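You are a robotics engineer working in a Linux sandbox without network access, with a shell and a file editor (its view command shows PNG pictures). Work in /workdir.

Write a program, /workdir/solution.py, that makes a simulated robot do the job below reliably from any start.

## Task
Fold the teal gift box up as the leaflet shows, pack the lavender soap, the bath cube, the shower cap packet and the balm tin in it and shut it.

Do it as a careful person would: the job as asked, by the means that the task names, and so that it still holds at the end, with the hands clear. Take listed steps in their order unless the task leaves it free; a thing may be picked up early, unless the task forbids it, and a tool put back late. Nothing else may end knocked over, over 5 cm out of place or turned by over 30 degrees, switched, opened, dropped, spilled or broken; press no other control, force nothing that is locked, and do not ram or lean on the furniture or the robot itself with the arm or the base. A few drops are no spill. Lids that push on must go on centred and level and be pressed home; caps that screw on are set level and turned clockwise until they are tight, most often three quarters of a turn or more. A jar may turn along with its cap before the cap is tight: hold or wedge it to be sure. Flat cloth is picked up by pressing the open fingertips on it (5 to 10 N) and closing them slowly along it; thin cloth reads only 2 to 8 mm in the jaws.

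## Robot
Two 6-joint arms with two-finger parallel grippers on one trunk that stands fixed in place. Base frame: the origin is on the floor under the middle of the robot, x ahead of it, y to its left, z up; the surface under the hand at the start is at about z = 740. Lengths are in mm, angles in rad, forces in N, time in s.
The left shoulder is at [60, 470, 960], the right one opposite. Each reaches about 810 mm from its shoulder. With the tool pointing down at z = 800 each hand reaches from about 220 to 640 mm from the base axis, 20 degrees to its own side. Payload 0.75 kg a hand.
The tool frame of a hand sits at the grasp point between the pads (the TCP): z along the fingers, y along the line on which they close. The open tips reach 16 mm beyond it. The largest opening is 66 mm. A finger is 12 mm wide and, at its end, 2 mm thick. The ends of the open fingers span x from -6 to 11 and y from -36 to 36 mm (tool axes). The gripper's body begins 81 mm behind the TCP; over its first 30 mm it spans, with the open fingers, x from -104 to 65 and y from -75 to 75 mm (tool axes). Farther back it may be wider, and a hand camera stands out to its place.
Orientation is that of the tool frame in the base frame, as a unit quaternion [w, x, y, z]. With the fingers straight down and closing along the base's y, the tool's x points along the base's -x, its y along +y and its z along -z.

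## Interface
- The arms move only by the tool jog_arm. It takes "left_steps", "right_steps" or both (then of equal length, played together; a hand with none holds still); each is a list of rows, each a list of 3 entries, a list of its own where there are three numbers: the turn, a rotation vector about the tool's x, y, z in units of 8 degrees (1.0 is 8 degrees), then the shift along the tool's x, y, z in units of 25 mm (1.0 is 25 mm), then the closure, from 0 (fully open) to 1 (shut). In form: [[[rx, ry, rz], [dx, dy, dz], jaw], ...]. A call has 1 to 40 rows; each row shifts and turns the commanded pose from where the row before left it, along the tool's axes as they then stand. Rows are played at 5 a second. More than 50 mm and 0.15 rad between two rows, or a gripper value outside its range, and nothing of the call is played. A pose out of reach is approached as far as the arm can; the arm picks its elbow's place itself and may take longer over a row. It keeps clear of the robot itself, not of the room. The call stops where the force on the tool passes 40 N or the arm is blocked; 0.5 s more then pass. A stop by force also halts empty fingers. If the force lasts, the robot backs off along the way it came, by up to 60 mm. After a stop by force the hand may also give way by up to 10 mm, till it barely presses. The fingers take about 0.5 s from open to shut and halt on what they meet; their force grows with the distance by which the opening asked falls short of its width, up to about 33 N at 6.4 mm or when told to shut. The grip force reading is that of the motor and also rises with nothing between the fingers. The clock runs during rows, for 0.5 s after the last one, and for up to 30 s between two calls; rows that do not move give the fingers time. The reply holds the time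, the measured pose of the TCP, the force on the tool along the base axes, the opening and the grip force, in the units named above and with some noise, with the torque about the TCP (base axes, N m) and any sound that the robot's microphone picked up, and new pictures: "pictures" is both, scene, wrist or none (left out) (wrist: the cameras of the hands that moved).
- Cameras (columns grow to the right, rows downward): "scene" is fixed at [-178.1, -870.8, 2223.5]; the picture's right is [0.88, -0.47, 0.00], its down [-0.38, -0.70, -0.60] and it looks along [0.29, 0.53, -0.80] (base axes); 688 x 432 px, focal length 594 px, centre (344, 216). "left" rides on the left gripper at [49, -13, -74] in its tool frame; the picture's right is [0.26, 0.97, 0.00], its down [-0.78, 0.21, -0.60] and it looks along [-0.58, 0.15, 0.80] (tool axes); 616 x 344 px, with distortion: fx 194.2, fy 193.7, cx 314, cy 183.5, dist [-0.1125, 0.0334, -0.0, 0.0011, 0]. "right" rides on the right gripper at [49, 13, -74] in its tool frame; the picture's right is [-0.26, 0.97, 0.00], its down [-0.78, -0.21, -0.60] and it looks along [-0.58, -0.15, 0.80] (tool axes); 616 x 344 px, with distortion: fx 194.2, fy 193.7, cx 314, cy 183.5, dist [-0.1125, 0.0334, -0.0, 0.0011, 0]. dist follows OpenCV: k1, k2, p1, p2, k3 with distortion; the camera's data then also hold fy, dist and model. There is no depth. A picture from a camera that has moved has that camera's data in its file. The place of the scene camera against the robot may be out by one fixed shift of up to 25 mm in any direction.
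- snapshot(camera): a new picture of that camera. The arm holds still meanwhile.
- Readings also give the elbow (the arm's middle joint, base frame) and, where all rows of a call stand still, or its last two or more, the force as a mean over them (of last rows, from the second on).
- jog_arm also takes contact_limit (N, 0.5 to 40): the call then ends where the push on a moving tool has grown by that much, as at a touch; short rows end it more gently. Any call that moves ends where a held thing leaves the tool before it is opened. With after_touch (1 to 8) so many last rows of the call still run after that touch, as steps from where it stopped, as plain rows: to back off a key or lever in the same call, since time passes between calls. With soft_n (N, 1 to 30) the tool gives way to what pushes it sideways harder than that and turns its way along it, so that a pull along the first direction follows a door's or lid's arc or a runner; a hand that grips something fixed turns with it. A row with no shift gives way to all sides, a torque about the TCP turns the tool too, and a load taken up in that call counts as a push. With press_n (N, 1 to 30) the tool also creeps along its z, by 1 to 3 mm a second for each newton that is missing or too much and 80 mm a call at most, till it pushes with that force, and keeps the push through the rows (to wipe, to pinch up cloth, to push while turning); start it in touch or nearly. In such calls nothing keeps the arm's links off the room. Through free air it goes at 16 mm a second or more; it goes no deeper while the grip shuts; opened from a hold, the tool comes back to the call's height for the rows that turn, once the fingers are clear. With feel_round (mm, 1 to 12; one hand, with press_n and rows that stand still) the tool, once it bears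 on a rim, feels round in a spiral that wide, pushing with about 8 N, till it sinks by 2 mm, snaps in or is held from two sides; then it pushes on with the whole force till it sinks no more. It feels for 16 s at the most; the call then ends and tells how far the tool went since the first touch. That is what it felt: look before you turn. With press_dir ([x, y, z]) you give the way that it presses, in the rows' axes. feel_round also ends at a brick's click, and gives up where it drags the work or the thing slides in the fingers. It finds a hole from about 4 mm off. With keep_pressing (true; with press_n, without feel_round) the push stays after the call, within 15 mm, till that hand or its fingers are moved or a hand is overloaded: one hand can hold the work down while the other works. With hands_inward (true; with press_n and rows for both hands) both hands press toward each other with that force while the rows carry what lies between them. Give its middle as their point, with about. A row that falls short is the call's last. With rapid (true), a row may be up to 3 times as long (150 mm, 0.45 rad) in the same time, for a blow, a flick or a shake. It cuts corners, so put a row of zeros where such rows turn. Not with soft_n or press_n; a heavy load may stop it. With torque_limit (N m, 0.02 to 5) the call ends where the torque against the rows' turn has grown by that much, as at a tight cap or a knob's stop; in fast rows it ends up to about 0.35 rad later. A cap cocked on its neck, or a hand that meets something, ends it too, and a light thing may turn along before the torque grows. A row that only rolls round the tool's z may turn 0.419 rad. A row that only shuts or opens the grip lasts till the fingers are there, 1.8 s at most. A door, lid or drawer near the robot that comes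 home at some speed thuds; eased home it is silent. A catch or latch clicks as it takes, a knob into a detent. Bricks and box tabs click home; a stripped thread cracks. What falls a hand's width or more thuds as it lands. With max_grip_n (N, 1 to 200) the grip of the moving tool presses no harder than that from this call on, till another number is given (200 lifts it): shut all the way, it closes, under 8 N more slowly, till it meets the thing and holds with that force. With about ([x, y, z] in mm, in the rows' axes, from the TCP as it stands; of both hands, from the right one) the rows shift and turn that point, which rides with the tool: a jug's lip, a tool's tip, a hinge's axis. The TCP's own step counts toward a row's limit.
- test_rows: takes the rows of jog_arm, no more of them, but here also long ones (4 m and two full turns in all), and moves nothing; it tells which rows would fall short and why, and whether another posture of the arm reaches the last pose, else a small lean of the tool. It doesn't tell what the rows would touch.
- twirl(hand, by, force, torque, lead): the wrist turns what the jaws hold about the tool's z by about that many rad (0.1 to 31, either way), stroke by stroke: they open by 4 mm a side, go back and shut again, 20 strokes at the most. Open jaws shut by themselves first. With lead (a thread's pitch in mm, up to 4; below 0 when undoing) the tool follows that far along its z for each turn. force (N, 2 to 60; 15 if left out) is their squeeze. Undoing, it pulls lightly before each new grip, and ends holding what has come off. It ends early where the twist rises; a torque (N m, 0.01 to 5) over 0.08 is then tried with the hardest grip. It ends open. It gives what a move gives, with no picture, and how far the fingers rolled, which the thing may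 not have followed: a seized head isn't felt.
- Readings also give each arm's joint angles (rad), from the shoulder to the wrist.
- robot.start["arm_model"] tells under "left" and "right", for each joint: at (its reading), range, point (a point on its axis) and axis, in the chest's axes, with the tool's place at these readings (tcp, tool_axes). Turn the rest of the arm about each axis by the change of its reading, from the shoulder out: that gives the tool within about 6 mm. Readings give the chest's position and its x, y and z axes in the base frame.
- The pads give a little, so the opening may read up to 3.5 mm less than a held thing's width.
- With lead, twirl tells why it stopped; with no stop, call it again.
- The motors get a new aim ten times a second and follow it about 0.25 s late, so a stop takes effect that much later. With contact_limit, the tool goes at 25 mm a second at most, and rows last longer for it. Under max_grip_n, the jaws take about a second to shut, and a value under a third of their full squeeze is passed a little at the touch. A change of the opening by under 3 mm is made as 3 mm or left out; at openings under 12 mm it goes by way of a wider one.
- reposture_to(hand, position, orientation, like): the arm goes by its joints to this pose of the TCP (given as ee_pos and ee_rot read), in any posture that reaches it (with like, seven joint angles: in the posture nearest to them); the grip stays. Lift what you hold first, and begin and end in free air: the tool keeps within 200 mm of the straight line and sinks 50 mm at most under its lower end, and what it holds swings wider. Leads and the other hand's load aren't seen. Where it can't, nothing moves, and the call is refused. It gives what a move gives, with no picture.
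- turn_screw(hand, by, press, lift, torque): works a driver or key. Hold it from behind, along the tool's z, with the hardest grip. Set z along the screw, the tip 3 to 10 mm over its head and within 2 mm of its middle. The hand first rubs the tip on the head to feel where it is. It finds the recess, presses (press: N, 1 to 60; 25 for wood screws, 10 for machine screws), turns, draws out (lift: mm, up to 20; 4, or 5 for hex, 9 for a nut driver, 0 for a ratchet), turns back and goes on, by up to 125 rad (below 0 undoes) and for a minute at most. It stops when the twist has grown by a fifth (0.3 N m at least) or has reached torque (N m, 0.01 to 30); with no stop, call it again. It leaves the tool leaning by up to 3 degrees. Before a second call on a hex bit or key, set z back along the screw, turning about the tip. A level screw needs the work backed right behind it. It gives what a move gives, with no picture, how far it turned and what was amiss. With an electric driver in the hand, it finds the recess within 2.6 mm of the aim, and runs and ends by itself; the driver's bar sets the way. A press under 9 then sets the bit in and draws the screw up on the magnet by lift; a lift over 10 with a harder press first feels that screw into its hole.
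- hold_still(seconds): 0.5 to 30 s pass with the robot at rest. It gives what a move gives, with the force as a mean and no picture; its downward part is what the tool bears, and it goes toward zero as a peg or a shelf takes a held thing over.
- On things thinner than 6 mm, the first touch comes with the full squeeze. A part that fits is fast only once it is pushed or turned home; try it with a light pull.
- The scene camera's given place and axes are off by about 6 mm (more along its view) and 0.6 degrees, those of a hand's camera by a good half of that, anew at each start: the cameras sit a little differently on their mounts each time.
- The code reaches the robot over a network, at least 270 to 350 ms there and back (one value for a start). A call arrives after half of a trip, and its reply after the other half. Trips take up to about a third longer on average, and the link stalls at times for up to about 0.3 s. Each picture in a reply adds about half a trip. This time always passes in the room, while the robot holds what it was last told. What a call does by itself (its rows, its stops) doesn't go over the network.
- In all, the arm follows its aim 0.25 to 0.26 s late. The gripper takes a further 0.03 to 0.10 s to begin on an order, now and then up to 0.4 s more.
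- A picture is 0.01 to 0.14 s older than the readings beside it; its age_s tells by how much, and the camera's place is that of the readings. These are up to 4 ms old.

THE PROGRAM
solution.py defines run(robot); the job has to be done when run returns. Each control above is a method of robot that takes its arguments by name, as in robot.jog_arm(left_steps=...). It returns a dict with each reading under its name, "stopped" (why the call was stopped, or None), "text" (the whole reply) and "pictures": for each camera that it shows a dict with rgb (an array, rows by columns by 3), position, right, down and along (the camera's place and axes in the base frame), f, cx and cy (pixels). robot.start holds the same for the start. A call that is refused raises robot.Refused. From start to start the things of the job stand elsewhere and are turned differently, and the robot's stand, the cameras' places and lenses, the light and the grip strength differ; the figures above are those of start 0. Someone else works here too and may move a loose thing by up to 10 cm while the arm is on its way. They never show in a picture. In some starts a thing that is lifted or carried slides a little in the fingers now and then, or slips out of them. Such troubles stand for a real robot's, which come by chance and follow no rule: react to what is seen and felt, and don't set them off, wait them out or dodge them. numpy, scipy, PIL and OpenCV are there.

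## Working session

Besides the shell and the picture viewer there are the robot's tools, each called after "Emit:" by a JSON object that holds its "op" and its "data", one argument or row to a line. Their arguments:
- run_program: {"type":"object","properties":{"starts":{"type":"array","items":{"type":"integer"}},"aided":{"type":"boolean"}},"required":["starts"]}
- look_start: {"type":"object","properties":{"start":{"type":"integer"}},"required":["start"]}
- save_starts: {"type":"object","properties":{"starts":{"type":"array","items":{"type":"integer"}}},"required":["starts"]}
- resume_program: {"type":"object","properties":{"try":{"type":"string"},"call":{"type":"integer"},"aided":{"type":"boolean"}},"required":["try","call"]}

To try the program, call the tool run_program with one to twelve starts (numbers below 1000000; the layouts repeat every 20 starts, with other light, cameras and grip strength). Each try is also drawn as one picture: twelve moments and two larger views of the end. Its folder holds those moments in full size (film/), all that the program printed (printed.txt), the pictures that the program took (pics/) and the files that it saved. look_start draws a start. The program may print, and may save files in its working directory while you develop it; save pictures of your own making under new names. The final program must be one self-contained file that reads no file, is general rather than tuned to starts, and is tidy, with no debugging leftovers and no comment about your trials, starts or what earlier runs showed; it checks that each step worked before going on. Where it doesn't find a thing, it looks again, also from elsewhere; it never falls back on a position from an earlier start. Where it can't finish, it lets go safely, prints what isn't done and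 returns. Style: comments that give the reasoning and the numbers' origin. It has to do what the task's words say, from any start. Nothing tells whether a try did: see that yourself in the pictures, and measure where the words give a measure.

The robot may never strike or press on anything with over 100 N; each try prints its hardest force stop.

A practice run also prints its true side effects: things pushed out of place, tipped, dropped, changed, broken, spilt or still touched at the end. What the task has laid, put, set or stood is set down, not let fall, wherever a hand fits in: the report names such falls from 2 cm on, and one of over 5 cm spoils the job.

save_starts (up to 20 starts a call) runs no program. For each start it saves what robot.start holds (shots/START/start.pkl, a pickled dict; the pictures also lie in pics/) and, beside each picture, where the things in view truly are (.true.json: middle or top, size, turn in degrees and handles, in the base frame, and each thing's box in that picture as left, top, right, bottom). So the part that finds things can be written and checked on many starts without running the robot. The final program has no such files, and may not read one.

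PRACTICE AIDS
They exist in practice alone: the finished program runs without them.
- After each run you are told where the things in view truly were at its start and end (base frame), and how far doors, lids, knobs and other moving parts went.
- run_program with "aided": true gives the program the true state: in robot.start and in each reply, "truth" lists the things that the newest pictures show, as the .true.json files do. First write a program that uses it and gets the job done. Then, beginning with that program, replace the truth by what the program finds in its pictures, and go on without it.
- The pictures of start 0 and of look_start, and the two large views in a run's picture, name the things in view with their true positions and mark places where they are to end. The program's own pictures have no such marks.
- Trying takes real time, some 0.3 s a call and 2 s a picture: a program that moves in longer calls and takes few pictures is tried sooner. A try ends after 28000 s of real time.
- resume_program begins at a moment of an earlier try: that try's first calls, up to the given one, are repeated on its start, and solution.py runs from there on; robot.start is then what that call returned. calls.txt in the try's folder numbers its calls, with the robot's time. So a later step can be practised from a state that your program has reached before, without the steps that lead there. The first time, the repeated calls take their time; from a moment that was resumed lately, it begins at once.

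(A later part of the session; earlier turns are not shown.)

Emit:
{"op": "run_program", "data": {
  "starts": [140,154,176,197,218,230],
  "aided": true
}}

```text
start 140: the program ran to its end; ended at 1770 s after 565 calls; force stops 0; side effects: none; picture: runs/059_start140/film.png
truly, at the start (base frame, mm): teal gift box middle [371.0, 22.0, 741.0], turned -149.0 degrees; lavender soap middle [511.0, 389.0, 751.0], turned -59.0 degrees; teal gift box inside top [371.0, 21.0, 742.0], turned -149.0 degrees; bath cube middle [369.0, -318.0, 752.0], turned 39.0 degrees; shower cap packet middle [520.0, -380.0, 749.0], turned -158.0 degrees; balm tin middle [269.0, 344.0, 750.0], turned 25.0 degrees; teal gift box left front ear middle [421.0, 176.0, 741.0], turned to -0.0 degrees (shut 90.0, open 0.0); teal gift box right back ear middle [320.0, -130.0, 741.0], turned to 0.0 degrees (shut 90.0, open 0.0); teal gift box left side middle [476.0, 85.0, 741.0], turned to 0.0 degrees (shut 90.0, open 0.0); teal gift box inner wall middle [288.0, 162.0, 741.0], turned to -0.0 degrees (shut 90.0, open 0.0); teal gift box right lid wing middle [382.0, -217.0, 741.0], turned to 0.0 degrees (shut 90.0, open 0.0); teal gift box wall top middle [302.0, 138.0, 741.0], turned to -0.0 degrees (shut 90.0, open 0.0); teal gift box front wall middle [317.0, 113.0, 741.0], turned to -0.0 degrees (shut 90.0, open 0.0); teal gift box right side middle [266.0, -40.0, 741.0], turned to 0.0 degrees (shut 90.0, open 0.0); teal gift box back wall middle [425.0, -68.0, 741.0], turned to -0.0 degrees (shut 90.0, open 0.0); teal gift box lid middle [477.0, -156.0, 741.0], turned to 0.0 degrees (shut 90.0, open 0.0)
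truly, at the end (base frame, mm): teal gift box middle [397.0, 69.0, 741.0], turned 177.0 degrees; lavender soap middle [432.0, 40.0, 753.0], turned -92.0 degrees; teal gift box inside top [397.0, 68.0, 742.0], turned 177.0 degrees; bath cube middle [414.0, -508.0, 752.0], turned 0.0 degrees; shower cap packet middle [542.0, -448.0, 749.0], turned -179.0 degrees; balm tin middle [269.0, 344.0, 750.0], turned 25.0 degrees; teal gift box lid flap middle [385.0, -203.0, 821.0], turned to 80.5 degrees (shut 90.0, open 0.0); teal gift box right lid wing middle [300.0, -127.0, 798.0], turned to 101.8 degrees (shut 90.0, open 0.0); teal gift box wall top middle [401.0, 147.0, 793.0], turned to 86.7 degrees (shut 90.0, open 0.0); teal gift box lid middle [388.0, -133.0, 778.0], turned to -1.1 degrees (shut 90.0, open 0.0); teal gift box front wall middle [401.0, 149.0, 767.0], turned to 89.5 degrees (shut 90.0, open 0.0); teal gift box inner wall middle [401.0, 144.0, 768.0], turned to 92.5 degrees (shut 90.0, open 0.0); teal gift box left lid wing middle [477.0, -135.0, 798.0], turned to 101.7 degrees (shut 90.0, open 0.0); teal gift box right side middle [302.0, 74.0, 767.0], turned to 91.1 degrees (shut 90.0, open 0.0); teal gift box back wall middle [393.0, -35.0, 749.0], turned to 17.4 degrees (shut 90.0, open 0.0); teal gift box right back ear middle [326.0, -3.0, 766.0], turned to 92.7 degrees (shut 90.0, open 0.0)
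truly, parts that move: teal gift box left front ear turns from 90 (shut) to 0 (open) degrees: -0 at the start, -24.5 to 153.5 on the way, 89.6 at the end; teal gift box right back ear turns from 90 (shut) to 0 (open) degrees: 0 at the start, -24 to 155.5 on the way, 92.7 at the end; teal gift box left side turns from 90 (shut) to 0 (open) degrees: 0 at the start, 0 to 147.8 on the way, 90 at the end; teal gift box inner wall turns from 90 (shut) to 0 (open) degrees: -0 at the start, -0 to 142.1 on the way, 92.5 at the end; teal gift box right lid wing turns from 90 (shut) to 0 (open) degrees: 0 at the start, -0.1 to 172 on the way, 101.8 at the end; teal gift box wall top turns from 90 (shut) to 0 (open) degrees: -0 at the start, -0 to 87.8 on the way, 86.7 at the end; teal gift box front wall turns from 90 (shut) to 0 (open) degrees: -0 at the start, -0.3 to 90.6 on the way, 89.5 at the end; teal gift box right side turns from 90 (shut) to 0 (open) degrees: 0 at the start, 0 to 147.6 on the way, 91.1 at the end
Trying again: the bath cube lies where no hand can take it
Trying again: the bath cube lies where no hand can take it
Trying again: the bath cube lies where no hand can take it
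Trying again: the bath cube lies where no hand can take it
Trying again: the bath cube lies where no hand can take it
Trying again: the bath cube lies where no hand can take it
Trying again: the bath cube lies where no hand can take it
Trying again: the bath cube lies where no hand can take it
NOT DONE not everything is packed

start 154: the program ran to its end; ended at 1761 s after 524 calls; force stops 0; side effects: none; picture: runs/059_start154/film.png
truly, at the start (base frame, mm): teal gift box middle [472.0, 101.0, 741.0], turned -174.0 degrees; lavender soap middle [277.0, 398.0, 751.0], turned 60.0 degrees; teal gift box inside top [472.0, 99.0, 742.0], turned -174.0 degrees; bath cube middle [358.0, -366.0, 752.0], turned 155.0 degrees; shower cap packet middle [419.0, -474.0, 749.0], turned 88.0 degrees; balm tin middle [309.0, 320.0, 750.0], turned -10.0 degrees; teal gift box right lid wing middle [380.0, -121.0, 741.0], turned to 0.0 degrees (shut 90.0, open 0.0); teal gift box right back ear middle [361.0, -16.0, 741.0], turned to 0.0 degrees (shut 90.0, open 0.0); teal gift box lid middle [492.0, -106.0, 741.0], turned to 0.0 degrees (shut 90.0, open 0.0); teal gift box back wall middle [482.0, -5.0, 741.0], turned to -0.0 degrees (shut 90.0, open 0.0); teal gift box lid flap middle [502.0, -204.0, 741.0], turned to 0.0 degrees (shut 90.0, open 0.0); teal gift box right side middle [350.0, 89.0, 741.0], turned to 0.0 degrees (shut 90.0, open 0.0); teal gift box right front ear middle [340.0, 195.0, 741.0], turned to -0.0 degrees (shut 90.0, open 0.0); teal gift box front wall middle [461.0, 206.0, 741.0], turned to -0.0 degrees (shut 90.0, open 0.0); teal gift box wall top middle [459.0, 234.0, 741.0], turned to -0.0 degrees (shut 90.0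, open 0.0); teal gift box inner wall middle [456.0, 262.0, 741.0], turned to -0.0 degrees (shut 90.0, open 0.0)
truly, at the end (base frame, mm): teal gift box wall top middle [389.0, 136.0, 793.0], turned to 83.8 degrees (shut 90.0, open 0.0); teal gift box front wall middle [389.0, 138.0, 767.0], turned to 89.5 degrees (shut 90.0, open 0.0); teal gift box lid flap middle [389.0, 130.0, 776.0], turned to 89.1 degrees (shut 90.0, open 0.0); teal gift box lid middle [397.0, 53.0, 795.0], turned to 90.5 degrees (shut 90.0, open 0.0); teal gift box back wall middle [404.0, -22.0, 767.0], turned to 87.7 degrees (shut 90.0, open 0.0); teal gift box left side middle [492.0, 68.0, 767.0], turned to 89.2 degrees (shut 90.0, open 0.0)
truly, parts that move: teal gift box right lid wing turns from 90 (shut) to 0 (open) degrees: 0 at the start, 0 to 172 on the way, 101.7 at the end; teal gift box right back ear turns from 90 (shut) to 0 (open) degrees: 0 at the start, -25.9 to 154.9 on the way, 90.6 at the end; teal gift box lid turns from 90 (shut) to 0 (open) degrees: 0 at the start, -5.6 to 90.5 on the way, 90.5 at the end; teal gift box back wall turns from 90 (shut) to 0 (open) degrees: -0 at the start, -2.1 to 90.5 on the way, 87.7 at the end; teal gift box lid flap turns from 90 (shut) to 0 (open) degrees: 0 at the start, -4.5 to 134.7 on the way, 89.1 at the end; teal gift box right side turns from 90 (shut) to 0 (open) degrees: 0 at the start, 0 to 148.3 on the way, 89.2 at the end; teal gift box right front ear turns from 90 (shut) to 0 (open) degrees: -0 at the start, -26 to 147.7 on the way, 89.6 at the end; teal gift box front wall turns from 90 (shut) to 0 (open) degrees: -0 at the start, -0.2 to 90.5 on the way, 89.5 at the end
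done

start 176: the program ran to its end; ended at 1773 s after 542 calls; force stops 0; side effects: none; picture: runs/059_start176/film.png
truly, at the start (base frame, mm): teal gift box middle [420.0, 95.0, 741.0], turned -171.0 degrees; lavender soap middle [409.0, 341.0, 751.0], turned 100.0 degrees; teal gift box inside top [420.0, 94.0, 742.0], turned -171.0 degrees; bath cube middle [577.0, -355.0, 752.0], turned -165.0 degrees; shower cap packet middle [564.0, -269.0, 749.0], turned -177.0 degrees; balm tin middle [333.0, 477.0, 750.0], turned 45.0 degrees; teal gift box front wall middle [403.0, 200.0, 741.0], turned to -0.0 degrees (shut 90.0, open 0.0); teal gift box wall top middle [398.0, 228.0, 741.0], turned to -0.0 degrees (shut 90.0, open 0.0); teal gift box inner wall middle [394.0, 255.0, 741.0], turned to -0.0 degrees (shut 90.0, open 0.0); teal gift box right front ear middle [282.0, 181.0, 741.0], turned to -0.0 degrees (shut 90.0, open 0.0); teal gift box right side middle [299.0, 76.0, 741.0], turned to 0.0 degrees (shut 90.0, open 0.0); teal gift box left front ear middle [523.0, 220.0, 741.0], turned to -0.0 degrees (shut 90.0, open 0.0); teal gift box left side middle [540.0, 115.0, 741.0], turned to 0.0 degrees (shut 90.0, open 0.0); teal gift box back wall middle [437.0, -9.0, 741.0], turned to -0.0 degrees (shut 90.0, open 0.0); teal gift box right back ear middle [316.0, -28.0, 741.0], turned to 0.0 degrees (shut 90.0, open 0.0); teal gift box right lid wing middle [342.0, -131.0, 741.0], turned to 0.0 degrees (shut 90.0, open 0.0)
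truly, at the end (base frame, mm): teal gift box wall top middle [377.0, 140.0, 793.0], turned to 83.2 degrees (shut 90.0, open 0.0); teal gift box front wall middle [377.0, 142.0, 767.0], turned to 89.5 degrees (shut 90.0, open 0.0); teal gift box lid flap middle [378.0, 133.0, 773.0], turned to 88.5 degrees (shut 90.0, open 0.0); teal gift box inner wall middle [378.0, 137.0, 768.0], turned to 96.0 degrees (shut 90.0, open 0.0); teal gift box lid middle [387.0, 57.0, 794.0], turned to 91.3 degrees (shut 90.0, open 0.0); teal gift box right lid wing middle [299.0, 51.0, 774.0], turned to 101.2 degrees (shut 90.0, open 0.0); teal gift box right side middle [292.0, 51.0, 767.0], turned to 91.0 degrees (shut 90.0, open 0.0); teal gift box left side middle [482.0, 74.0, 767.0], turned to 89.4 degrees (shut 90.0, open 0.0); teal gift box back wall middle [396.0, -18.0, 767.0], turned to 87.8 degrees (shut 90.0, open 0.0)
truly, parts that move: teal gift box front wall turns from 90 (shut) to 0 (open) degrees: -0 at the start, -0.2 to 90.6 on the way, 89.5 at the end; teal gift box wall top turns from 90 (shut) to 0 (open) degrees: -0 at the start, -0.2 to 87.6 on the way, 83.2 at the end; teal gift box inner wall turns from 90 (shut) to 0 (open) degrees: -0 at the start, -0 to 140.5 on the way, 96 at the end; teal gift box right front ear turns from 90 (shut) to 0 (open) degrees: -0 at the start, -27.7 to 147.1 on the way, 89.6 at the end; teal gift box right side turns from 90 (shut) to 0 (open) degrees: 0 at the start, 0 to 149.2 on the way, 91 at the end; teal gift box left front ear turns from 90 (shut) to 0 (open) degrees: -0 at the start, -26.7 to 153.7 on the way, 89.6 at the end; teal gift box left side turns from 90 (shut) to 0 (open) degrees: 0 at the start, 0 to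 148.5 on the way, 89.4 at the end; teal gift box back wall turns from 90 (shut) to 0 (open) degrees: -0 at the start, -2.1 to 90.5 on the way, 87.8 at the end
done

start 197: the program ran to its end; ended at 2050 s after 608 calls; force stops 1, the hardest at 40 N; side effects: none; picture: runs/059_start197/film.png
truly, at the start (base frame, mm): teal gift box middle [367.0, 58.0, 741.0], turned -173.0 degrees; lavender soap middle [527.0, 268.0, 751.0], turned 53.0 degrees; teal gift box inside top [368.0, 56.0, 742.0], turned -173.0 degrees; bath cube middle [558.0, -384.0, 752.0], turned 83.0 degrees; shower cap packet middle [335.0, -392.0, 749.0], turned -64.0 degrees; balm tin middle [270.0, 332.0, 750.0], turned -112.0 degrees; teal gift box front wall middle [354.0, 163.0, 741.0], turned to -0.0 degrees (shut 90.0, open 0.0); teal gift box wall top middle [350.0, 191.0, 741.0], turned to -0.0 degrees (shut 90.0, open 0.0); teal gift box inner wall middle [346.0, 218.0, 741.0], turned to -0.0 degrees (shut 90.0, open 0.0); teal gift box right front ear middle [233.0, 148.0, 741.0], turned to -0.0 degrees (shut 90.0, open 0.0); teal gift box right side middle [246.0, 42.0, 741.0], turned to 0.0 degrees (shut 90.0, open 0.0); teal gift box left front ear middle [474.0, 179.0, 741.0], turned to -0.0 degrees (shut 90.0, open 0.0); teal gift box left side middle [488.0, 73.0, 741.0], turned to 0.0 degrees (shut 90.0, open 0.0); teal gift box back wall middle [381.0, -47.0, 741.0], turned to -0.0 degrees (shut 90.0, open 0.0); teal gift box right lid wing middle [283.0, -167.0, 741.0], turned to 0.0 degrees (shut 90.0, open 0.0); teal gift box lid middle [394.0, -148.0, 741.0], turned to 0.0 degrees (shut 90.0, open 0.0)
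truly, at the end (base frame, mm): teal gift box middle [388.0, 58.0, 741.0], turned -178.0 degrees; teal gift box wall top middle [386.0, 135.0, 793.0], turned to 83.2 degrees (shut 90.0, open 0.0); teal gift box front wall middle [386.0, 137.0, 767.0], turned to 89.5 degrees (shut 90.0, open 0.0); teal gift box lid flap middle [386.0, 129.0, 774.0], turned to 88.7 degrees (shut 90.0, open 0.0); teal gift box inner wall middle [386.0, 132.0, 768.0], turned to 95.9 degrees (shut 90.0, open 0.0); teal gift box left front ear middle [453.0, 137.0, 767.0], turned to 89.6 degrees (shut 90.0, open 0.0); teal gift box right lid wing middle [300.0, 54.0, 774.0], turned to 101.7 degrees (shut 90.0, open 0.0); teal gift box right side middle [292.0, 55.0, 767.0], turned to 89.4 degrees (shut 90.0, open 0.0); teal gift box lid middle [388.0, 52.0, 794.0], turned to 91.1 degrees (shut 90.0, open 0.0); teal gift box left lid wing middle [477.0, 58.0, 774.0], turned to 101.2 degrees (shut 90.0, open 0.0); teal gift box back wall middle [390.0, -23.0, 767.0], turned to 87.8 degrees (shut 90.0, open 0.0); teal gift box left side middle [485.0, 60.0, 767.0], turned to 89.2 degrees (shut 90.0, open 0.0); teal gift box left back ear middle [459.0, -17.0, 767.0], turned to 91.4 degrees (shut 90.0, open 0.0)
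truly, parts that move: teal gift box front wall turns from 90 (shut) to 0 (open) degrees: -0 at the start, -0.6 to 90.6 on the way, 89.5 at the end; teal gift box wall top turns from 90 (shut) to 0 (open) degrees: -0 at the start, -0.3 to 87.3 on the way, 83.2 at the end; teal gift box inner wall turns from 90 (shut) to 0 (open) degrees: -0 at the start, -0 to 128.2 on the way, 95.9 at the end; teal gift box right front ear turns from 90 (shut) to 0 (open) degrees: -0 at the start, -39.1 to 146.9 on the way, 89.6 at the end; teal gift box right side turns from 90 (shut) to 0 (open) degrees: 0 at the start, 0 to 152.3 on the way, 89.4 at the end; teal gift box left front ear turns from 90 (shut) to 0 (open) degrees: -0 at the start, -17.5 to 147.2 on the way, 89.6 at the end; teal gift box left side turns from 90 (shut) to 0 (open) degrees: 0 at the start, 0 to 145.7 on the way, 89.2 at the end; teal gift box back wall turns from 90 (shut) to 0 (open) degrees: -0 at the start, -2.2 to 90.5 on the way, 87.8 at the end
Trying again: a move was cut short: stopped in row 7 (right hand): the force on the tool passed its limit at 40 N (the readings are from after the stop); the commanded pose is now the measured one
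done

start 218: the program ran to its end; ended at 1799 s after 513 calls; force stops 0; side effects: none; picture: runs/059_start218/film.png
truly, at the start (base frame, mm): teal gift box middle [455.0, 2.0, 741.0], turned 177.0 degrees; lavender soap middle [558.0, 401.0, 751.0], turned -14.0 degrees; teal gift box inside top [455.0, 1.0, 742.0], turned 177.0 degrees; bath cube middle [646.0, -309.0, 752.0], turned 108.0 degrees; shower cap packet middle [640.0, -206.0, 749.0], turned -177.0 degrees; balm tin middle [434.0, 432.0, 750.0], turned 116.0 degrees; teal gift box right front ear middle [338.0, 114.0, 741.0], turned to -0.0 degrees (shut 90.0, open 0.0); teal gift box inner wall middle [463.0, 164.0, 741.0], turned to -0.0 degrees (shut 90.0, open 0.0); teal gift box wall top middle [461.0, 136.0, 741.0], turned to -0.0 degrees (shut 90.0, open 0.0); teal gift box front wall middle [460.0, 107.0, 741.0], turned to -0.0 degrees (shut 90.0, open 0.0); teal gift box right side middle [333.0, 8.0, 741.0], turned to 0.0 degrees (shut 90.0, open 0.0); teal gift box left front ear middle [582.0, 102.0, 741.0], turned to -0.0 degrees (shut 90.0, open 0.0); teal gift box left side middle [577.0, -4.0, 741.0], turned to 0.0 degrees (shut 90.0, open 0.0); teal gift box right back ear middle [328.0, -97.0, 741.0], turned to 0.0 degrees (shut 90.0, open 0.0); teal gift box back wall middle [450.0, -104.0, 741.0], turned to -0.0 degrees (shut 90.0, open 0.0); teal gift box left back ear middle [571.0, -109.0, 741.0], turned to 0.0 degrees (shut 90.0, open 0.0)
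truly, at the end (base frame, mm): teal gift box wall top middle [383.0, 129.0, 793.0], turned to 83.0 degrees (shut 90.0, open 0.0); teal gift box right front ear middle [316.0, 123.0, 767.0], turned to 89.6 degrees (shut 90.0, open 0.0); teal gift box front wall middle [382.0, 132.0, 767.0], turned to 89.5 degrees (shut 90.0, open 0.0); teal gift box inner wall middle [383.0, 127.0, 768.0], turned to 96.2 degrees (shut 90.0, open 0.0); teal gift box lid flap middle [383.0, 123.0, 767.0], turned to 86.1 degrees (shut 90.0, open 0.0); teal gift box right lid wing middle [303.0, 41.0, 771.0], turned to 101.3 degrees (shut 90.0, open 0.0); teal gift box lid middle [391.0, 47.0, 791.0], turned to 93.8 degrees (shut 90.0, open 0.0); teal gift box right side middle [295.0, 43.0, 767.0], turned to 89.6 degrees (shut 90.0, open 0.0); teal gift box back wall middle [398.0, -28.0, 767.0], turned to 87.9 degrees (shut 90.0, open 0.0); teal gift box left side middle [486.0, 62.0, 767.0], turned to 89.6 degrees (shut 90.0, open 0.0)
truly, parts that move: teal gift box right front ear turns from 90 (shut) to 0 (open) degrees: -0 at the start, -45 to 147.3 on the way, 89.6 at the end; teal gift box inner wall turns from 90 (shut) to 0 (open) degrees: -0 at the start, -0.1 to 130.8 on the way, 96.2 at the end; teal gift box wall top turns from 90 (shut) to 0 (open) degrees: -0 at the start, -0 to 88.1 on the way, 83 at the end; teal gift box front wall turns from 90 (shut) to 0 (open) degrees: -0 at the start, -0.2 to 90.5 on the way, 89.5 at the end; teal gift box right side turns from 90 (shut) to 0 (open) degrees: 0 at the start, 0 to 153.7 on the way, 89.6 at the end; teal gift box left front ear turns from 90 (shut) to 0 (open) degrees: -0 at the start, -23.2 to 147.5 on the way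, 89.6 at the end; teal gift box left side turns from 90 (shut) to 0 (open) degrees: 0 at the start, 0 to 147.3 on the way, 89.6 at the end; teal gift box right back ear turns from 90 (shut) to 0 (open) degrees: 0 at the start, -44.9 to 155.2 on the way, 89.5 at the end
Trying again: the left hand cannot reach [389. 115. 964.]
done

start 230: the program ran to its end; ended at 1830 s after 595 calls; force stops 0; side effects: none; picture: runs/059_start230/film.png
truly, at the start (base frame, mm): teal gift box middle [396.0, 4.0, 741.0], turned 151.0 degrees; lavender soap middle [509.0, 259.0, 751.0], turned -6.0 degrees; teal gift box inside top [396.0, 3.0, 742.0], turned 151.0 degrees; bath cube middle [337.0, -371.0, 752.0], turned -155.0 degrees; shower cap packet middle [407.0, -378.0, 749.0], turned -5.0 degrees; balm tin middle [316.0, 335.0, 750.0], turned 165.0 degrees; teal gift box right front ear middle [341.0, 156.0, 741.0], turned to -0.0 degrees (shut 90.0, open 0.0); teal gift box right side middle [289.0, 63.0, 741.0], turned to 0.0 degrees (shut 90.0, open 0.0); teal gift box back wall middle [345.0, -88.0, 741.0], turned to -0.0 degrees (shut 90.0, open 0.0); teal gift box lid middle [296.0, -177.0, 741.0], turned to 0.0 degrees (shut 90.0, open 0.0); teal gift box front wall middle [447.0, 97.0, 741.0], turned to -0.0 degrees (shut 90.0, open 0.0); teal gift box wall top middle [461.0, 122.0, 741.0], turned to -0.0 degrees (shut 90.0, open 0.0); teal gift box left back ear middle [452.0, -146.0, 741.0], turned to 0.0 degrees (shut 90.0, open 0.0); teal gift box inner wall middle [475.0, 146.0, 741.0], turned to -0.0 degrees (shut 90.0, open 0.0); teal gift box left lid wing middle [393.0, -235.0, 741.0], turned to 0.0 degrees (shut 90.0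, open 0.0); teal gift box right back ear middle [239.0, -29.0, 741.0], turned to 0.0 degrees (shut 90.0, open 0.0)
truly, at the end (base frame, mm): teal gift box middle [403.0, 58.0, 741.0], turned 177.0 degrees; lavender soap middle [436.0, 29.0, 753.0], turned 87.0 degrees; teal gift box inside top [403.0, 57.0, 742.0], turned 177.0 degrees; bath cube middle [368.0, 97.0, 754.0], turned 88.0 degrees; shower cap packet middle [417.0, -510.0, 749.0], turned 0.0 degrees; balm tin middle [322.0, 513.0, 750.0], turned -168.0 degrees; teal gift box lid flap middle [388.0, -214.0, 822.0], turned to 80.1 degrees (shut 90.0, open 0.0); teal gift box right lid wing middle [303.0, -136.0, 799.0], turned to 100.9 degrees (shut 90.0, open 0.0); teal gift box lid middle [392.0, -143.0, 778.0], turned to -1.2 degrees (shut 90.0, open 0.0); teal gift box wall top middle [407.0, 136.0, 793.0], turned to 87.0 degrees (shut 90.0, open 0.0); teal gift box front wall middle [407.0, 138.0, 767.0], turned to 89.5 degrees (shut 90.0, open 0.0); teal gift box inner wall middle [407.0, 133.0, 768.0], turned to 92.2 degrees (shut 90.0, open 0.0); teal gift box left lid wing middle [481.0, -146.0, 799.0], turned to 100.4 degrees (shut 90.0, open 0.0); teal gift box left front ear middle [474.0, 132.0, 767.0], turned to 89.6 degrees (shut 90.0, open 0.0); teal gift box right side middle [307.0, 64.0, 767.0], turned to 91.1 degrees (shut 90.0, open 0.0); teal gift box back wall middle [397.0, -46.0, 749.0], turned to 17.6 degrees (shut 90.0, open 0.0)
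truly, parts that move: teal gift box right front ear turns from 90 (shut) to 0 (open) degrees: -0 at the start, -27.7 to 147 on the way, 89.6 at the end; teal gift box right side turns from 90 (shut) to 0 (open) degrees: 0 at the start, 0 to 149.7 on the way, 91.1 at the end; teal gift box back wall turns from 90 (shut) to 0 (open) degrees: -0 at the start, -2 to 90.5 on the way, 17.6 at the end; teal gift box lid turns from 90 (shut) to 0 (open) degrees: 0 at the start, -6.2 to 13.8 on the way, -1.2 at the end; teal gift box front wall turns from 90 (shut) to 0 (open) degrees: -0 at the start, -0.2 to 90.6 on the way, 89.5 at the end; teal gift box wall top turns from 90 (shut) to 0 (open) degrees: -0 at the start, -0.3 to 88 on the way, 87 at the end; teal gift box left back ear turns from 90 (shut) to 0 (open) degrees: 0 at the start, -23.4 to 155.3 on the way, 91.7 at the end; teal gift box inner wall turns from 90 (shut) to 0 (open) degrees: -0 at the start, -0 to 139.7 on the way, 92.2 at the end
Trying again: the balm tin lies where no hand can take it
Trying again: the balm tin lies where no hand can take it
Trying again: the balm tin lies where no hand can take it
Trying again: the balm tin lies where no hand can take it
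Trying again: the balm tin lies where no hand can take it
Trying again: the balm tin lies where no hand can take it
Trying again: the balm tin lies where no hand can take it
Trying again: the balm tin lies where no hand can take it
NOT DONE not everything is packed
```

```bash
cd /workdir; ls; wc -l src/*; cat src/75_pack.py
```

```text
dev
pics
runs
shots
solution.py
src
start0
tmp
  174 src/10_geom.py
   67 src/15_body.py
  193 src/20_motion.py
  128 src/30_box.py
  258 src/40_vision.py
   82 src/45_items.py
   86 src/50_calib.py
  208 src/60_eyes.py
  372 src/70_fold.py
  129 src/75_pack.py
  252 src/80_main.py
   11 src/90_run.py
 1960 total


# --------------------------------------------------------------------------
# Picking and placing
# --------------------------------------------------------------------------
GRIP = 18.0     # N: ample for a few dozen grams, and no harm to a packet


class Packer(Folder):
    def __init__(self, robot):
        super().__init__(robot)
        self.in_vain = []       # poses of the hand for grasps that came to nothing
        self.fallen = set()

    def may_try(self, arm, T, care):
        """The robot keeps off its platform by its readings, which differ from the true pose, so both have to be clear."""
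        if any(np.all(np.less(apart(T, U), (30, 0.15))) for U in self.in_vain):
            return False
        poses = T, shifted(T, -T[:3, 2] * 85), fk(arm.name, arm.joints(T, USUAL_WRIST))
        over_table = apply(T, block_points(np.array(BODY, float)))[:, 2].min() - TABLE_Z
        return min(over_table, *map(gap_to_platform, poses)) > 14 * care

    @contextmanager
    def trying(self, T):
        try:
            yield
        except Failed:
            self.in_vain.append(T)
            raise

    def plan_move(self, item, goals):
        """The hand on the item's side, a grasp across its width with as little lean as will reach, and one of the goals.

        Returns the hand, the grasp in the item's frame, and the item's poses before and after."""
        obstacles, gap = self.obstacles(but=item.name), item.size[1] + 10
        arms = sorted(self.arms.values(), key=lambda a: -a.side * item.place[1])
        for care, arm, lean in product((1, 0.3), arms, rad((0, 12, 22, 32, 42, 52))):
            options = []
            for turn, camera, goal in product(np.arange(item.ways) * 2 * np.pi / item.ways, (1, -1), goals):
                start = item.pose @ frame(Rz(turn))
                grasp = tips_at(tool_axes((np.sin(lean), 0, -np.cos(lean)), (camera, 0, 0)), (0, 0, 2.5))
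                course = [shifted(blend(start, goal, u), UP * 70 * (0 < u < 1)) @ grasp for u in np.linspace(0, 1, 8)]
                if joint_room(arm, course) > 0.1 * care and self.may_try(arm, course[0], care):
                    room = min(clearance(T @ grasp, gap, obstacles) for T in (start, goal))
                    cost = apart(arm.goal, start @ grasp)[1] + apart(start, goal)[1] / 2 - min(room, 8) / 3
                    if room > -2:
                        options.append((cost, arm, grasp, start, goal))
            if options:
                return min(options, key=lambda option: option[0])[1:]
        self.in_vain.clear()
        raise Failed('the %s lies where no hand can take it' % item.name)

    def hover(self, name, goals):
        """Go over the item until it is seen to be still there: someone may have moved it meanwhile."""
        for _ in range(6):
            if name not in self.items:
                self.find(name)
            item = self.items.pop(name)
            arm, grasp, start, _ = self.plan_move(item, goals)
            self.park(self.other(arm))
            T = start @ grasp
            with self.trying(T):
                self.go_over(arm, shifted(T, -T[:3, 2] * 85), OPEN)
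            seen, misfit = spot_item(*self.look(arm.name), name, self.ground)
            if misfit < 6:
                self.items[name] = seen
                again, grasp, start, goal = self.plan_move(seen, goals)
                distance, angle = apart(T, start @ grasp)
                if again is arm and misfit < 2.5 and distance < 20 and angle < 0.6:
                    return arm, seen, grasp, start, goal
        raise Failed('the %s would not show clearly' % name)

    def low_course(self, arm, item, grasp, start, goal):
        """Poses of the hand that carry the item only as high as what it has to pass."""
        obstacles, poses, lifts = self.obstacles(but=item.name), [], []
        for u in np.linspace(0, 1, int(max(apart(start, goal)[0], 100 * apart(start, goal)[1]) / 14) + 2):
            poses.append(blend(start, goal, u))
            for lift in np.arange(14, 170, 2) + max(self.ground(poses[-1][:3, 3]) - poses[-1][2, 3], 0):
                T = shifted(poses[-1], UP * lift)
                if min(gap_to_blocks(apply(inv(T), obstacles), item.block), clearance(T @ grasp, item.size[1], obstacles) - 4) > 8:
                    break
            lifts.append(lift)
        # No dips on the way, and up well ahead of an obstacle, since the arm trails its command.
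        lifts = np.minimum(np.maximum.accumulate(lifts), np.maximum.accumulate(lifts[::-1])[::-1])
        return [shifted(T, UP * lifts[max(k - 2, 0):k + 3].max()) @ grasp for k, T in enumerate(poses)]

    def carry(self, arm, item, grasp, start, goal):
        """If the move is cut short, the jaws tell why: what they still hold is set down where it is."""
        try:
            self.play(Path(arm).through(self.low_course(arm, item, grasp, start, goal), 80))
            self.settle(arm, within=2)
            self.play(Path(arm).to(shifted(goal, UP * 10) @ grasp, 50).to(shifted(goal, -UP) @ grasp, 20))
        except Failed as mishap:
            self.play(Path(arm).to(opening=0, rows=1).wait(5))
            if arm.width > 12:
                self.play(Path(arm).by(UP * (self.ground(arm.pose[:3, 3]) + 5 - apply(arm.pose, TIP)[2]), 30))
                raise mishap
        if arm.width < 12:
            print('The %s has slipped out of the fingers.' % item.name)
            self.fallen.add(item.name)
            self.items.clear()      # it may have knocked the others
        else:
            self.fallen.discard(item.name)

    def move_item(self, name, goals):
        """Set the item down at one of the goals, and see where it then lies."""
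        arm, item, grasp, start, goal = self.hover(name, goals)
        width, T = item.size[1], start @ grasp
        obstacles = self.obstacles(but=name)
        opening = max([w for w in (width + 22, width + 15) if clearance(T, w, obstacles) > 3] + [width + 10])
        del self.items[name]
        with self.trying(T):
            self.play(Path(arm).to(shifted(T, -T[:3, 2] * 65), opening=opening).to(shifted(T, -T[:3, 2] * 30)), learn=True)
            self.settle(arm)
            seen = spot_item(*self.look(arm.name), name, self.ground)[0]
            if seen is None or apart(seen.pose, item.pose)[0] > 7:
                return      # moved at the last moment
            self.play(Path(arm).to(T, 40).to(opening=0, rows=6), max_grip_n=GRIP)
            try:
                if abs(arm.width + 1.5 - width) > 5:
                    raise Failed('the fingers missed the %s' % name)
                self.carry(arm, item, grasp, start, goal)
            finally:
                path = Path(arm).to(opening=min(arm.width + 13, OPEN), rows=1).wait(2)
                self.play(path.by(-path.end[0][:3, 2] * 85, 70), max_grip_n=200)
        self.play(Path(arm).to(opening=OPEN, rows=1))
        seen, misfit = spot_item(self.see(arm)[1], name, self.ground)
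        if misfit < 3.5:
            self.items[name] = seen
```

```bash
cd /workdir; cat src/80_main.py src/90_run.py; cat dev/t33.py
```

```text
# --------------------------------------------------------------------------
# The job.  Each stage does one thing toward its end and looks at the outcome;
# it is called until it finds that nothing is left to do.
# --------------------------------------------------------------------------
FRONT_PLACE, BACK_PLACE, TRAY_PLACE = (395, 50), (385, -15), (390, 58)      # where the hands reach what they work on


class Job(Packer):
    def __init__(self, robot):
        super().__init__(robot)
        self.extra = dict.fromkeys(CREASES, 0.0)    # by how much farther a crease has to go than foreseen
        self.attempts = dict.fromkeys(ITEMS, 0)
        self.pinches = 0
        self.shaken = False

    def get_ready(self):
        self.calibrate()
        self.take_sides()
        return True

    def in_the_way(self, item):
        """On the blank, where it will lie, in the lane of the hands at its ends, or at the limit of reach."""
        x, y = item.place[0], item.place[1] * self.front.side
        reach = min(np.linalg.norm((item.place - S)[:2]) for S in SHOULDER.values())
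        return self.ground(item.place) > TABLE_Z or (-410 < y < 315 and x < 615) or (-465 < y < 415 and 300 < x < 490) \
            or reach > 585

    def clear_table(self):
        self.find(*[name for name in ITEMS if name not in self.items])
        crowding = [item for item in self.items.values() if self.in_the_way(item)]
        if not crowding:
            return True
        item = max(crowding, key=lambda i: abs(i.place[1]))
        others = [other.place for other in self.items.values() if other is not item]
        spots = [np.array([x, y * np.sign(item.place[1]), TABLE_Z]) for x, y in ((540, 450), (410, 510), (310, 510), (520, 555))]
        free = [p for p in spots if all(np.linalg.norm(p - other) > 85 for other in others)]
        spot = min(free or spots, key=lambda p: np.linalg.norm(p - item.place))
        self.move_item(item.name, [frame(Rz(yaw), spot) for yaw in (0, np.pi)])

    def start_crease(self, arm, name, place=0, lean=0):
        """Whether the pinch catches hangs on a fraction of a degree of roll, so each attempt has another."""
        moved = 'inner' if name == 'top' else name
        bias = (0.2, 0.6, -0.2)[self.pinches % 3] + max(self.box.angles[moved], 0) / 3
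        self.lift_from_flat(arm, Crease(self.box, name, arm, place, lean), bias)
        self.see(arm, {moved: (0, 12, 40)})
        self.pinches = self.pinches + 1 if self.box.angles[moved] < 12 else 0

    def side_up(self, near):
        """Under 86 degrees a side's ears would stand proud of the front wall."""
        name, arm, lean = self.named('side', near), self.front, 0 if near else 8
        angle = self.box.angles[name]
        if angle > 86.5:
            return True
        if angle < 12:
            self.bring(415 if near else 385, 48, within=12)
            self.park(self.back)
            return self.start_crease(arm, name, -55, lean)
        if angle > 70:
            self.extra[name] += (89.5 - angle) / KEPT
        self.hold(self.back, (-40 if near else 45) * self.near, 62)
        self.sweep(arm, Crease(self.box, name, arm, -55, lean), angle, min(92 / KEPT + self.extra[name], 172))
        # So far over, the ears meet the end walls and bend back a little.
        self.see(arm, {name: (angle - 5, 89, 104), 'ear_f' + name[-1]: (-45, -12, 3), 'ear_b' + name[-1]: (-45, -12, 3)})

    def ear_in(self, part, near):
        """The front ears have to fit between the two front walls; the back ones must let the back wall stand."""
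        name, rest = self.named(part, near), 87 if part == 'ear_f' else 93
        angle = self.box.angles[name]
        if angle > rest - 4:
            return True
        if angle > 60:
            self.extra[name] += (rest - angle) / KEPT
        arm, holder, y = (self.front, self.back, 115) if part == 'ear_f' else (self.back, self.front, -115)
        self.bring(*(FRONT_PLACE if part == 'ear_f' else BACK_PLACE), within=15)
        if np.linalg.norm(apply(inv(self.box.pose) @ holder.goal, TIP) - (0, y, CARD)) > 15:
            self.park(arm)
            self.hold(holder, 0, y)
        self.twist_ear(arm, name, min(rest / KEPT + self.extra[name], 172))
        self.see(arm, {name: (angle - 10, rest, 108), 'side' + name[-1]: self.about('side' + name[-1], 6)})

    def front_up(self):
        arm, angles = self.front, self.box.angles
        if angles['front'] > 25:
            return True
        self.bring(390, 62)
        if self.back.goal[2, 3] > TABLE_Z + 30:
            self.park(arm)
            self.hold(self.back, 0, 55, opening=16)
        if angles['inner'] + 2 * angles['front'] < 9:
            return self.start_crease(arm, 'top')
        self.raise_wall(arm, 'inner', 88, 1)
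        self.see(arm, {'front': (0, 42, 60), 'inner': (0, 12, 40)})

    def inner_wall_in(self):
        """The inner wall is bent first: pushing on an unbroken crease would only lay the front wall over."""
        arm = self.front
        if 'click' in self.heard and self.box.angles['front'] > 82:
            return True
        self.heard = ''
        if self.box.angles['inner'] < 45:
            self.park(self.back)
            self.bend(arm, 'inner', pinched_at((0, -168), (-0.3 * self.near, 1, 0), (self.near, 0, 0)),
                      {'front': 20, 'top': 20, 'inner': 105}, {'front': 38, 'top': 8, 'inner': 58})
            self.see(arm, {'inner': (5, 66, 95), 'front': (10, 35, 55)})
            return False
        self.park(arm)
        self.hold(self.back, 0, 55, opening=16)
        self.roll_front(arm)
        self.press_tabs(arm, self.back)
        if 'click' in self.heard:
            self.see(arm, {'front': (45, 89, 92)})
        else:
            self.see(arm, {'front': (30, 55, 92), 'top': (0, 35, 88), 'inner': (50, 80, 110)})

    def steady(self, opening=0):
        """The front hand keeps the box in its place while the other works on the lid."""
        self.bring(*TRAY_PLACE, within=24)
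        if self.front.goal[2, 3] > TABLE_Z + 30 or self.front.opening != opening:
            self.park(self.back, self.front)
            self.hold_floor(self.front, opening)

    def back_up(self):
        """Under the lid's weight the back wall sinks to about 38 degrees; the shut lid will hold it upright."""
        arm, angles = self.back, self.box.angles
        if angles['back'] > 24:
            return True
        self.steady()
        if angles['flap'] + 5 * angles['back'] < 12:
            return self.start_crease(arm, 'flap')
        self.raise_wall(arm, 'flap', 102, DWELL)
        self.see(arm, {'back': (0, 37, 60), 'lid': (-4, 2, 12), 'flap': (0, 20, 45)})

    def see_wing(self, name, likely):
        wing = (self.box.angles[name] - 10, likely, likely + 15)
        self.see(self.back, {name: wing, 'back': self.about('back', 10), 'lid': self.about('lid', 5), 'flap': (-5, 10, 35)})

    def wing_in(self, near):
        """Past 95 degrees a wing goes down inside its side by itself."""
        name = self.named('wing', near)
        s, angle = 1 if name[-1] == '+' else -1, self.box.angles[name]
        if angle > 94.5:
            return True
        if not self.back_up():
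            return False
        self.steady(OPEN)
        if angle < 45:
            grasp = pinched_at((s * 124, 245), (-s * 0.1, -1, 0), (self.near, 0, 0))
            self.bend(self.back, name, grasp, {name: 112}, {name: 66}, run_in=110)
            self.see_wing(name, 66)
        else:
            self.squeeze(self.back, name)
            self.see_wing(name, 101)

    def flap_in(self):
        """The hand can turn 146 degrees, so the lid is lowered for it.  What spring the flap keeps will hold the lid shut."""
        if self.box.angles['flap'] > 70:
            return True
        self.steady()
        grasp = pinched_at((-25 * self.near, 308), (-0.3 * self.near, -1, 0), (self.near, 0, 0))
        self.bend(self.back, 'flap', grasp, {'back': 10, 'lid': 0, 'flap': 136}, {'back': 25, 'lid': 0, 'flap': 80})
        self.see(self.back, {'flap': (0, 80, 95), 'back': (0, 17, 40), 'lid': self.about('lid', 5)})

    def slot(self, item):
        """Two columns, a short item in front of a long one in each, clear of the flap's way, the ears and the wings.

        The box stands nearer to the front hand, so what comes from that side goes in the far column."""
        far = item.place[1] * self.front.side > 0
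        y = 60 - item.size[0] / 2 if item.size[0] > 50 else -50 + item.size[0] / 2
        slots = [self.box.pose @ frame(None, (x * self.near, y, CARD)) for x in ((-36, 36) if far else (36, -36))]
        others = [other.pose for other in self.items.values() if other is not item]
        return next((T for T in slots if all(apart(T, other)[0] > 40 for other in others)), slots[0])

    def is_packed(self, item):
        """Set down, not fallen, and clear of wings and flap.  If it cannot be shifted, lying within the walls has to do."""
        x, y, _ = apply(inv(self.box.pose), item.points()).T
        if self.attempts[item.name] > 3:
            return np.abs(x).max() < 98 and np.abs(y).max() < 80
        return item.name not in self.fallen and np.abs(x).max() < 78 and -60 < y.min() and y.max() < 72

    def pack(self):
        self.find(*[name for name in ITEMS if name not in self.items])
        left = [name for name in ITEMS if not self.is_packed(self.items[name])]
        if not left:
            return True
        self.attempts[left[0]] += 1
        self.move_item(left[0], [self.slot(self.items[left[0]]) @ frame(Rz(yaw)) for yaw in (np.pi / 2, -np.pi / 2)])

    def shut_lid(self):
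        angles = self.box.angles
        if angles['back'] + angles['lid'] > 175:
            return True
        self.bring(*TRAY_PLACE, within=24)
        self.park(self.back, self.front)
        self.hold_wall(self.front, 12, 5)
        self.push_lid(self.back, 52)
        self.box = self.box.but({'back': 90, 'lid': 48})
        path = Path(self.front).to(push=0, rows=2).to(opening=24, rows=2)
        self.play(path.by(-path.end[0][:3, 2] * 65 + UP * 14).by(-self.backward * 80), max_grip_n=200)     # out under the flap
        self.see(self.front, {'lid': (20, 48, 70), 'back': (80, 90, 92), 'flap': self.about('flap', 25)})
        self.tuck_in(self.front, self.back)
        self.box = self.box.but({'back': 88, 'lid': 92, 'flap': 88})
        self.park(self.front, self.back)
        self.wait(DWELL)
        self.see(self.front, {'lid': (20, 91, 96), 'back': (35, 88, 91), 'flap': (0, 88, 100)})

    def stages(self):
        """What each stage is for, the stage, and the creases that it moves; the folds are in the leaflet's order."""
        yield 'the blank is not found', self.get_ready, []
        yield 'the table is not cleared for folding', self.clear_table, []
        both = (False, True)
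        for near in both:
            yield 'the sides are not up', partial(self.side_up, near), [self.named('side', near)]
        for part, near in product(('ear_f', 'ear_b'), both):
            yield 'the ears are not in', partial(self.ear_in, part, near), [self.named(part, near)]
        yield 'the front wall is not up', self.front_up, ['front', 'inner']
        yield 'the inner wall is not locked', self.inner_wall_in, ['front', 'inner']
        yield 'the back wall is not up', self.back_up, ['back', 'flap']
        for near in both:
            yield 'the wings are not in', partial(self.wing_in, near), [self.named('wing', near), 'back']
        yield 'the flap is not in', self.flap_in, ['flap', 'back']
        yield 'not everything is packed', self.pack, []
        yield 'the lid is not shut', self.shut_lid, ['lid', 'back']

    def let_go(self):
        """Open what grips, draw both hands off and park them."""
        for arm in self.arms.values():
            gripping = arm.width > arm.opening + 0.5 or not arm.aim_known
            path = Path(arm).to(push=0, opening=max(arm.width, 45) if gripping else None, rows=3)
            for move in (lambda: self.play(path.by(-path.end[0][:3, 2] * 30), max_grip_n=200), lambda: self.park(arm)):
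                with suppress(Failed, self.robot.Refused):
                    move()

    def finish(self, stage, creases):
        """Call a stage until it is done; after a mishap, start afresh from what the cameras show."""
        mishaps = 0
        for _ in range(25):
            try:
                if mishaps and self.box and self.shaken:
                    self.see(self.back if {'back', 'flap'} & set(creases) else self.front,
                             {n: (-45 if 'ear' in n else -15, self.box.angles[n], 108) for n in creases})
                self.shaken = False
                if stage():
                    return True
            except (Failed, self.robot.Refused) as mishap:
                print('Trying again:', mishap)
                mishaps, self.shaken = mishaps + 1, True
                if mishaps > 7:
                    break
                self.let_go()
        return False


def run(robot):
    job = Job(robot)
    for lack, stage, creases in job.stages():
        if not job.finish(stage, creases):
            print('Not done: %s, nor is what comes after it.' % lack)
            job.let_go()
            return
    job.park(job.front, job.back)
    print('The box is folded, packed and shut.')
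exec(open('/workdir/dev/lib.py').read())
def restore(run,mark):
    d=pickle.loads(pickle.load(open(run+'/log.pkl','rb'))['marks'][mark]); s0,th=start(int(run.split('start')[1])%20)
    class Fake: start=s0
    class J(Job):
        def picture(S,c): return s0['pictures'][c]
    S=J(Fake)
    for h,a in S.arms.items(): a.__dict__.update(d['arms'][h])
    S.__dict__.update(d['self']); S.box=Box(*d['box']); S.items={n:Item(n,*v) for n,v in d['items'].items()}; S.take_sides(); return S
if __name__=='__main__':
    S=restore('runs/052_start7','earbF'); name='ear_b-'; arm=S.back; s,end=-1,1; print(deg(arm.offset),S.box.angles[name],S.box.pose[:2,3])
    for lean in (0,.15,.3):
      for flip in (1,-1):
        g=pinched_at((s*131,end*112),(-s,end*lean,0),(0,flip,0)); q=USUAL_WRIST; Q=[]
        for T in S.course(name,g,{},{name:158}): q=arm.joints(T,q); Q.append(deg(q))
        print(lean,flip,Q[0],Q[len(Q)//2],Q[-1],joint_room(arm,S.course(name,g,{},{name:158})))
    S=restore('runs/052_start4','ready'); M=pickle.load(open('runs/052_start4/log.pkl','rb'))['moves']
    T=[m for m in M if m['n']<94][-1]['pose']; T=shifted(T,T[:3,2]*30); print(T[:3,:]); 
    for b in gripper_blocks(56): print(b,gap_to_blocks(apply(T,block_points(b[None])),PLATFORM).round(),end=' | ')
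```

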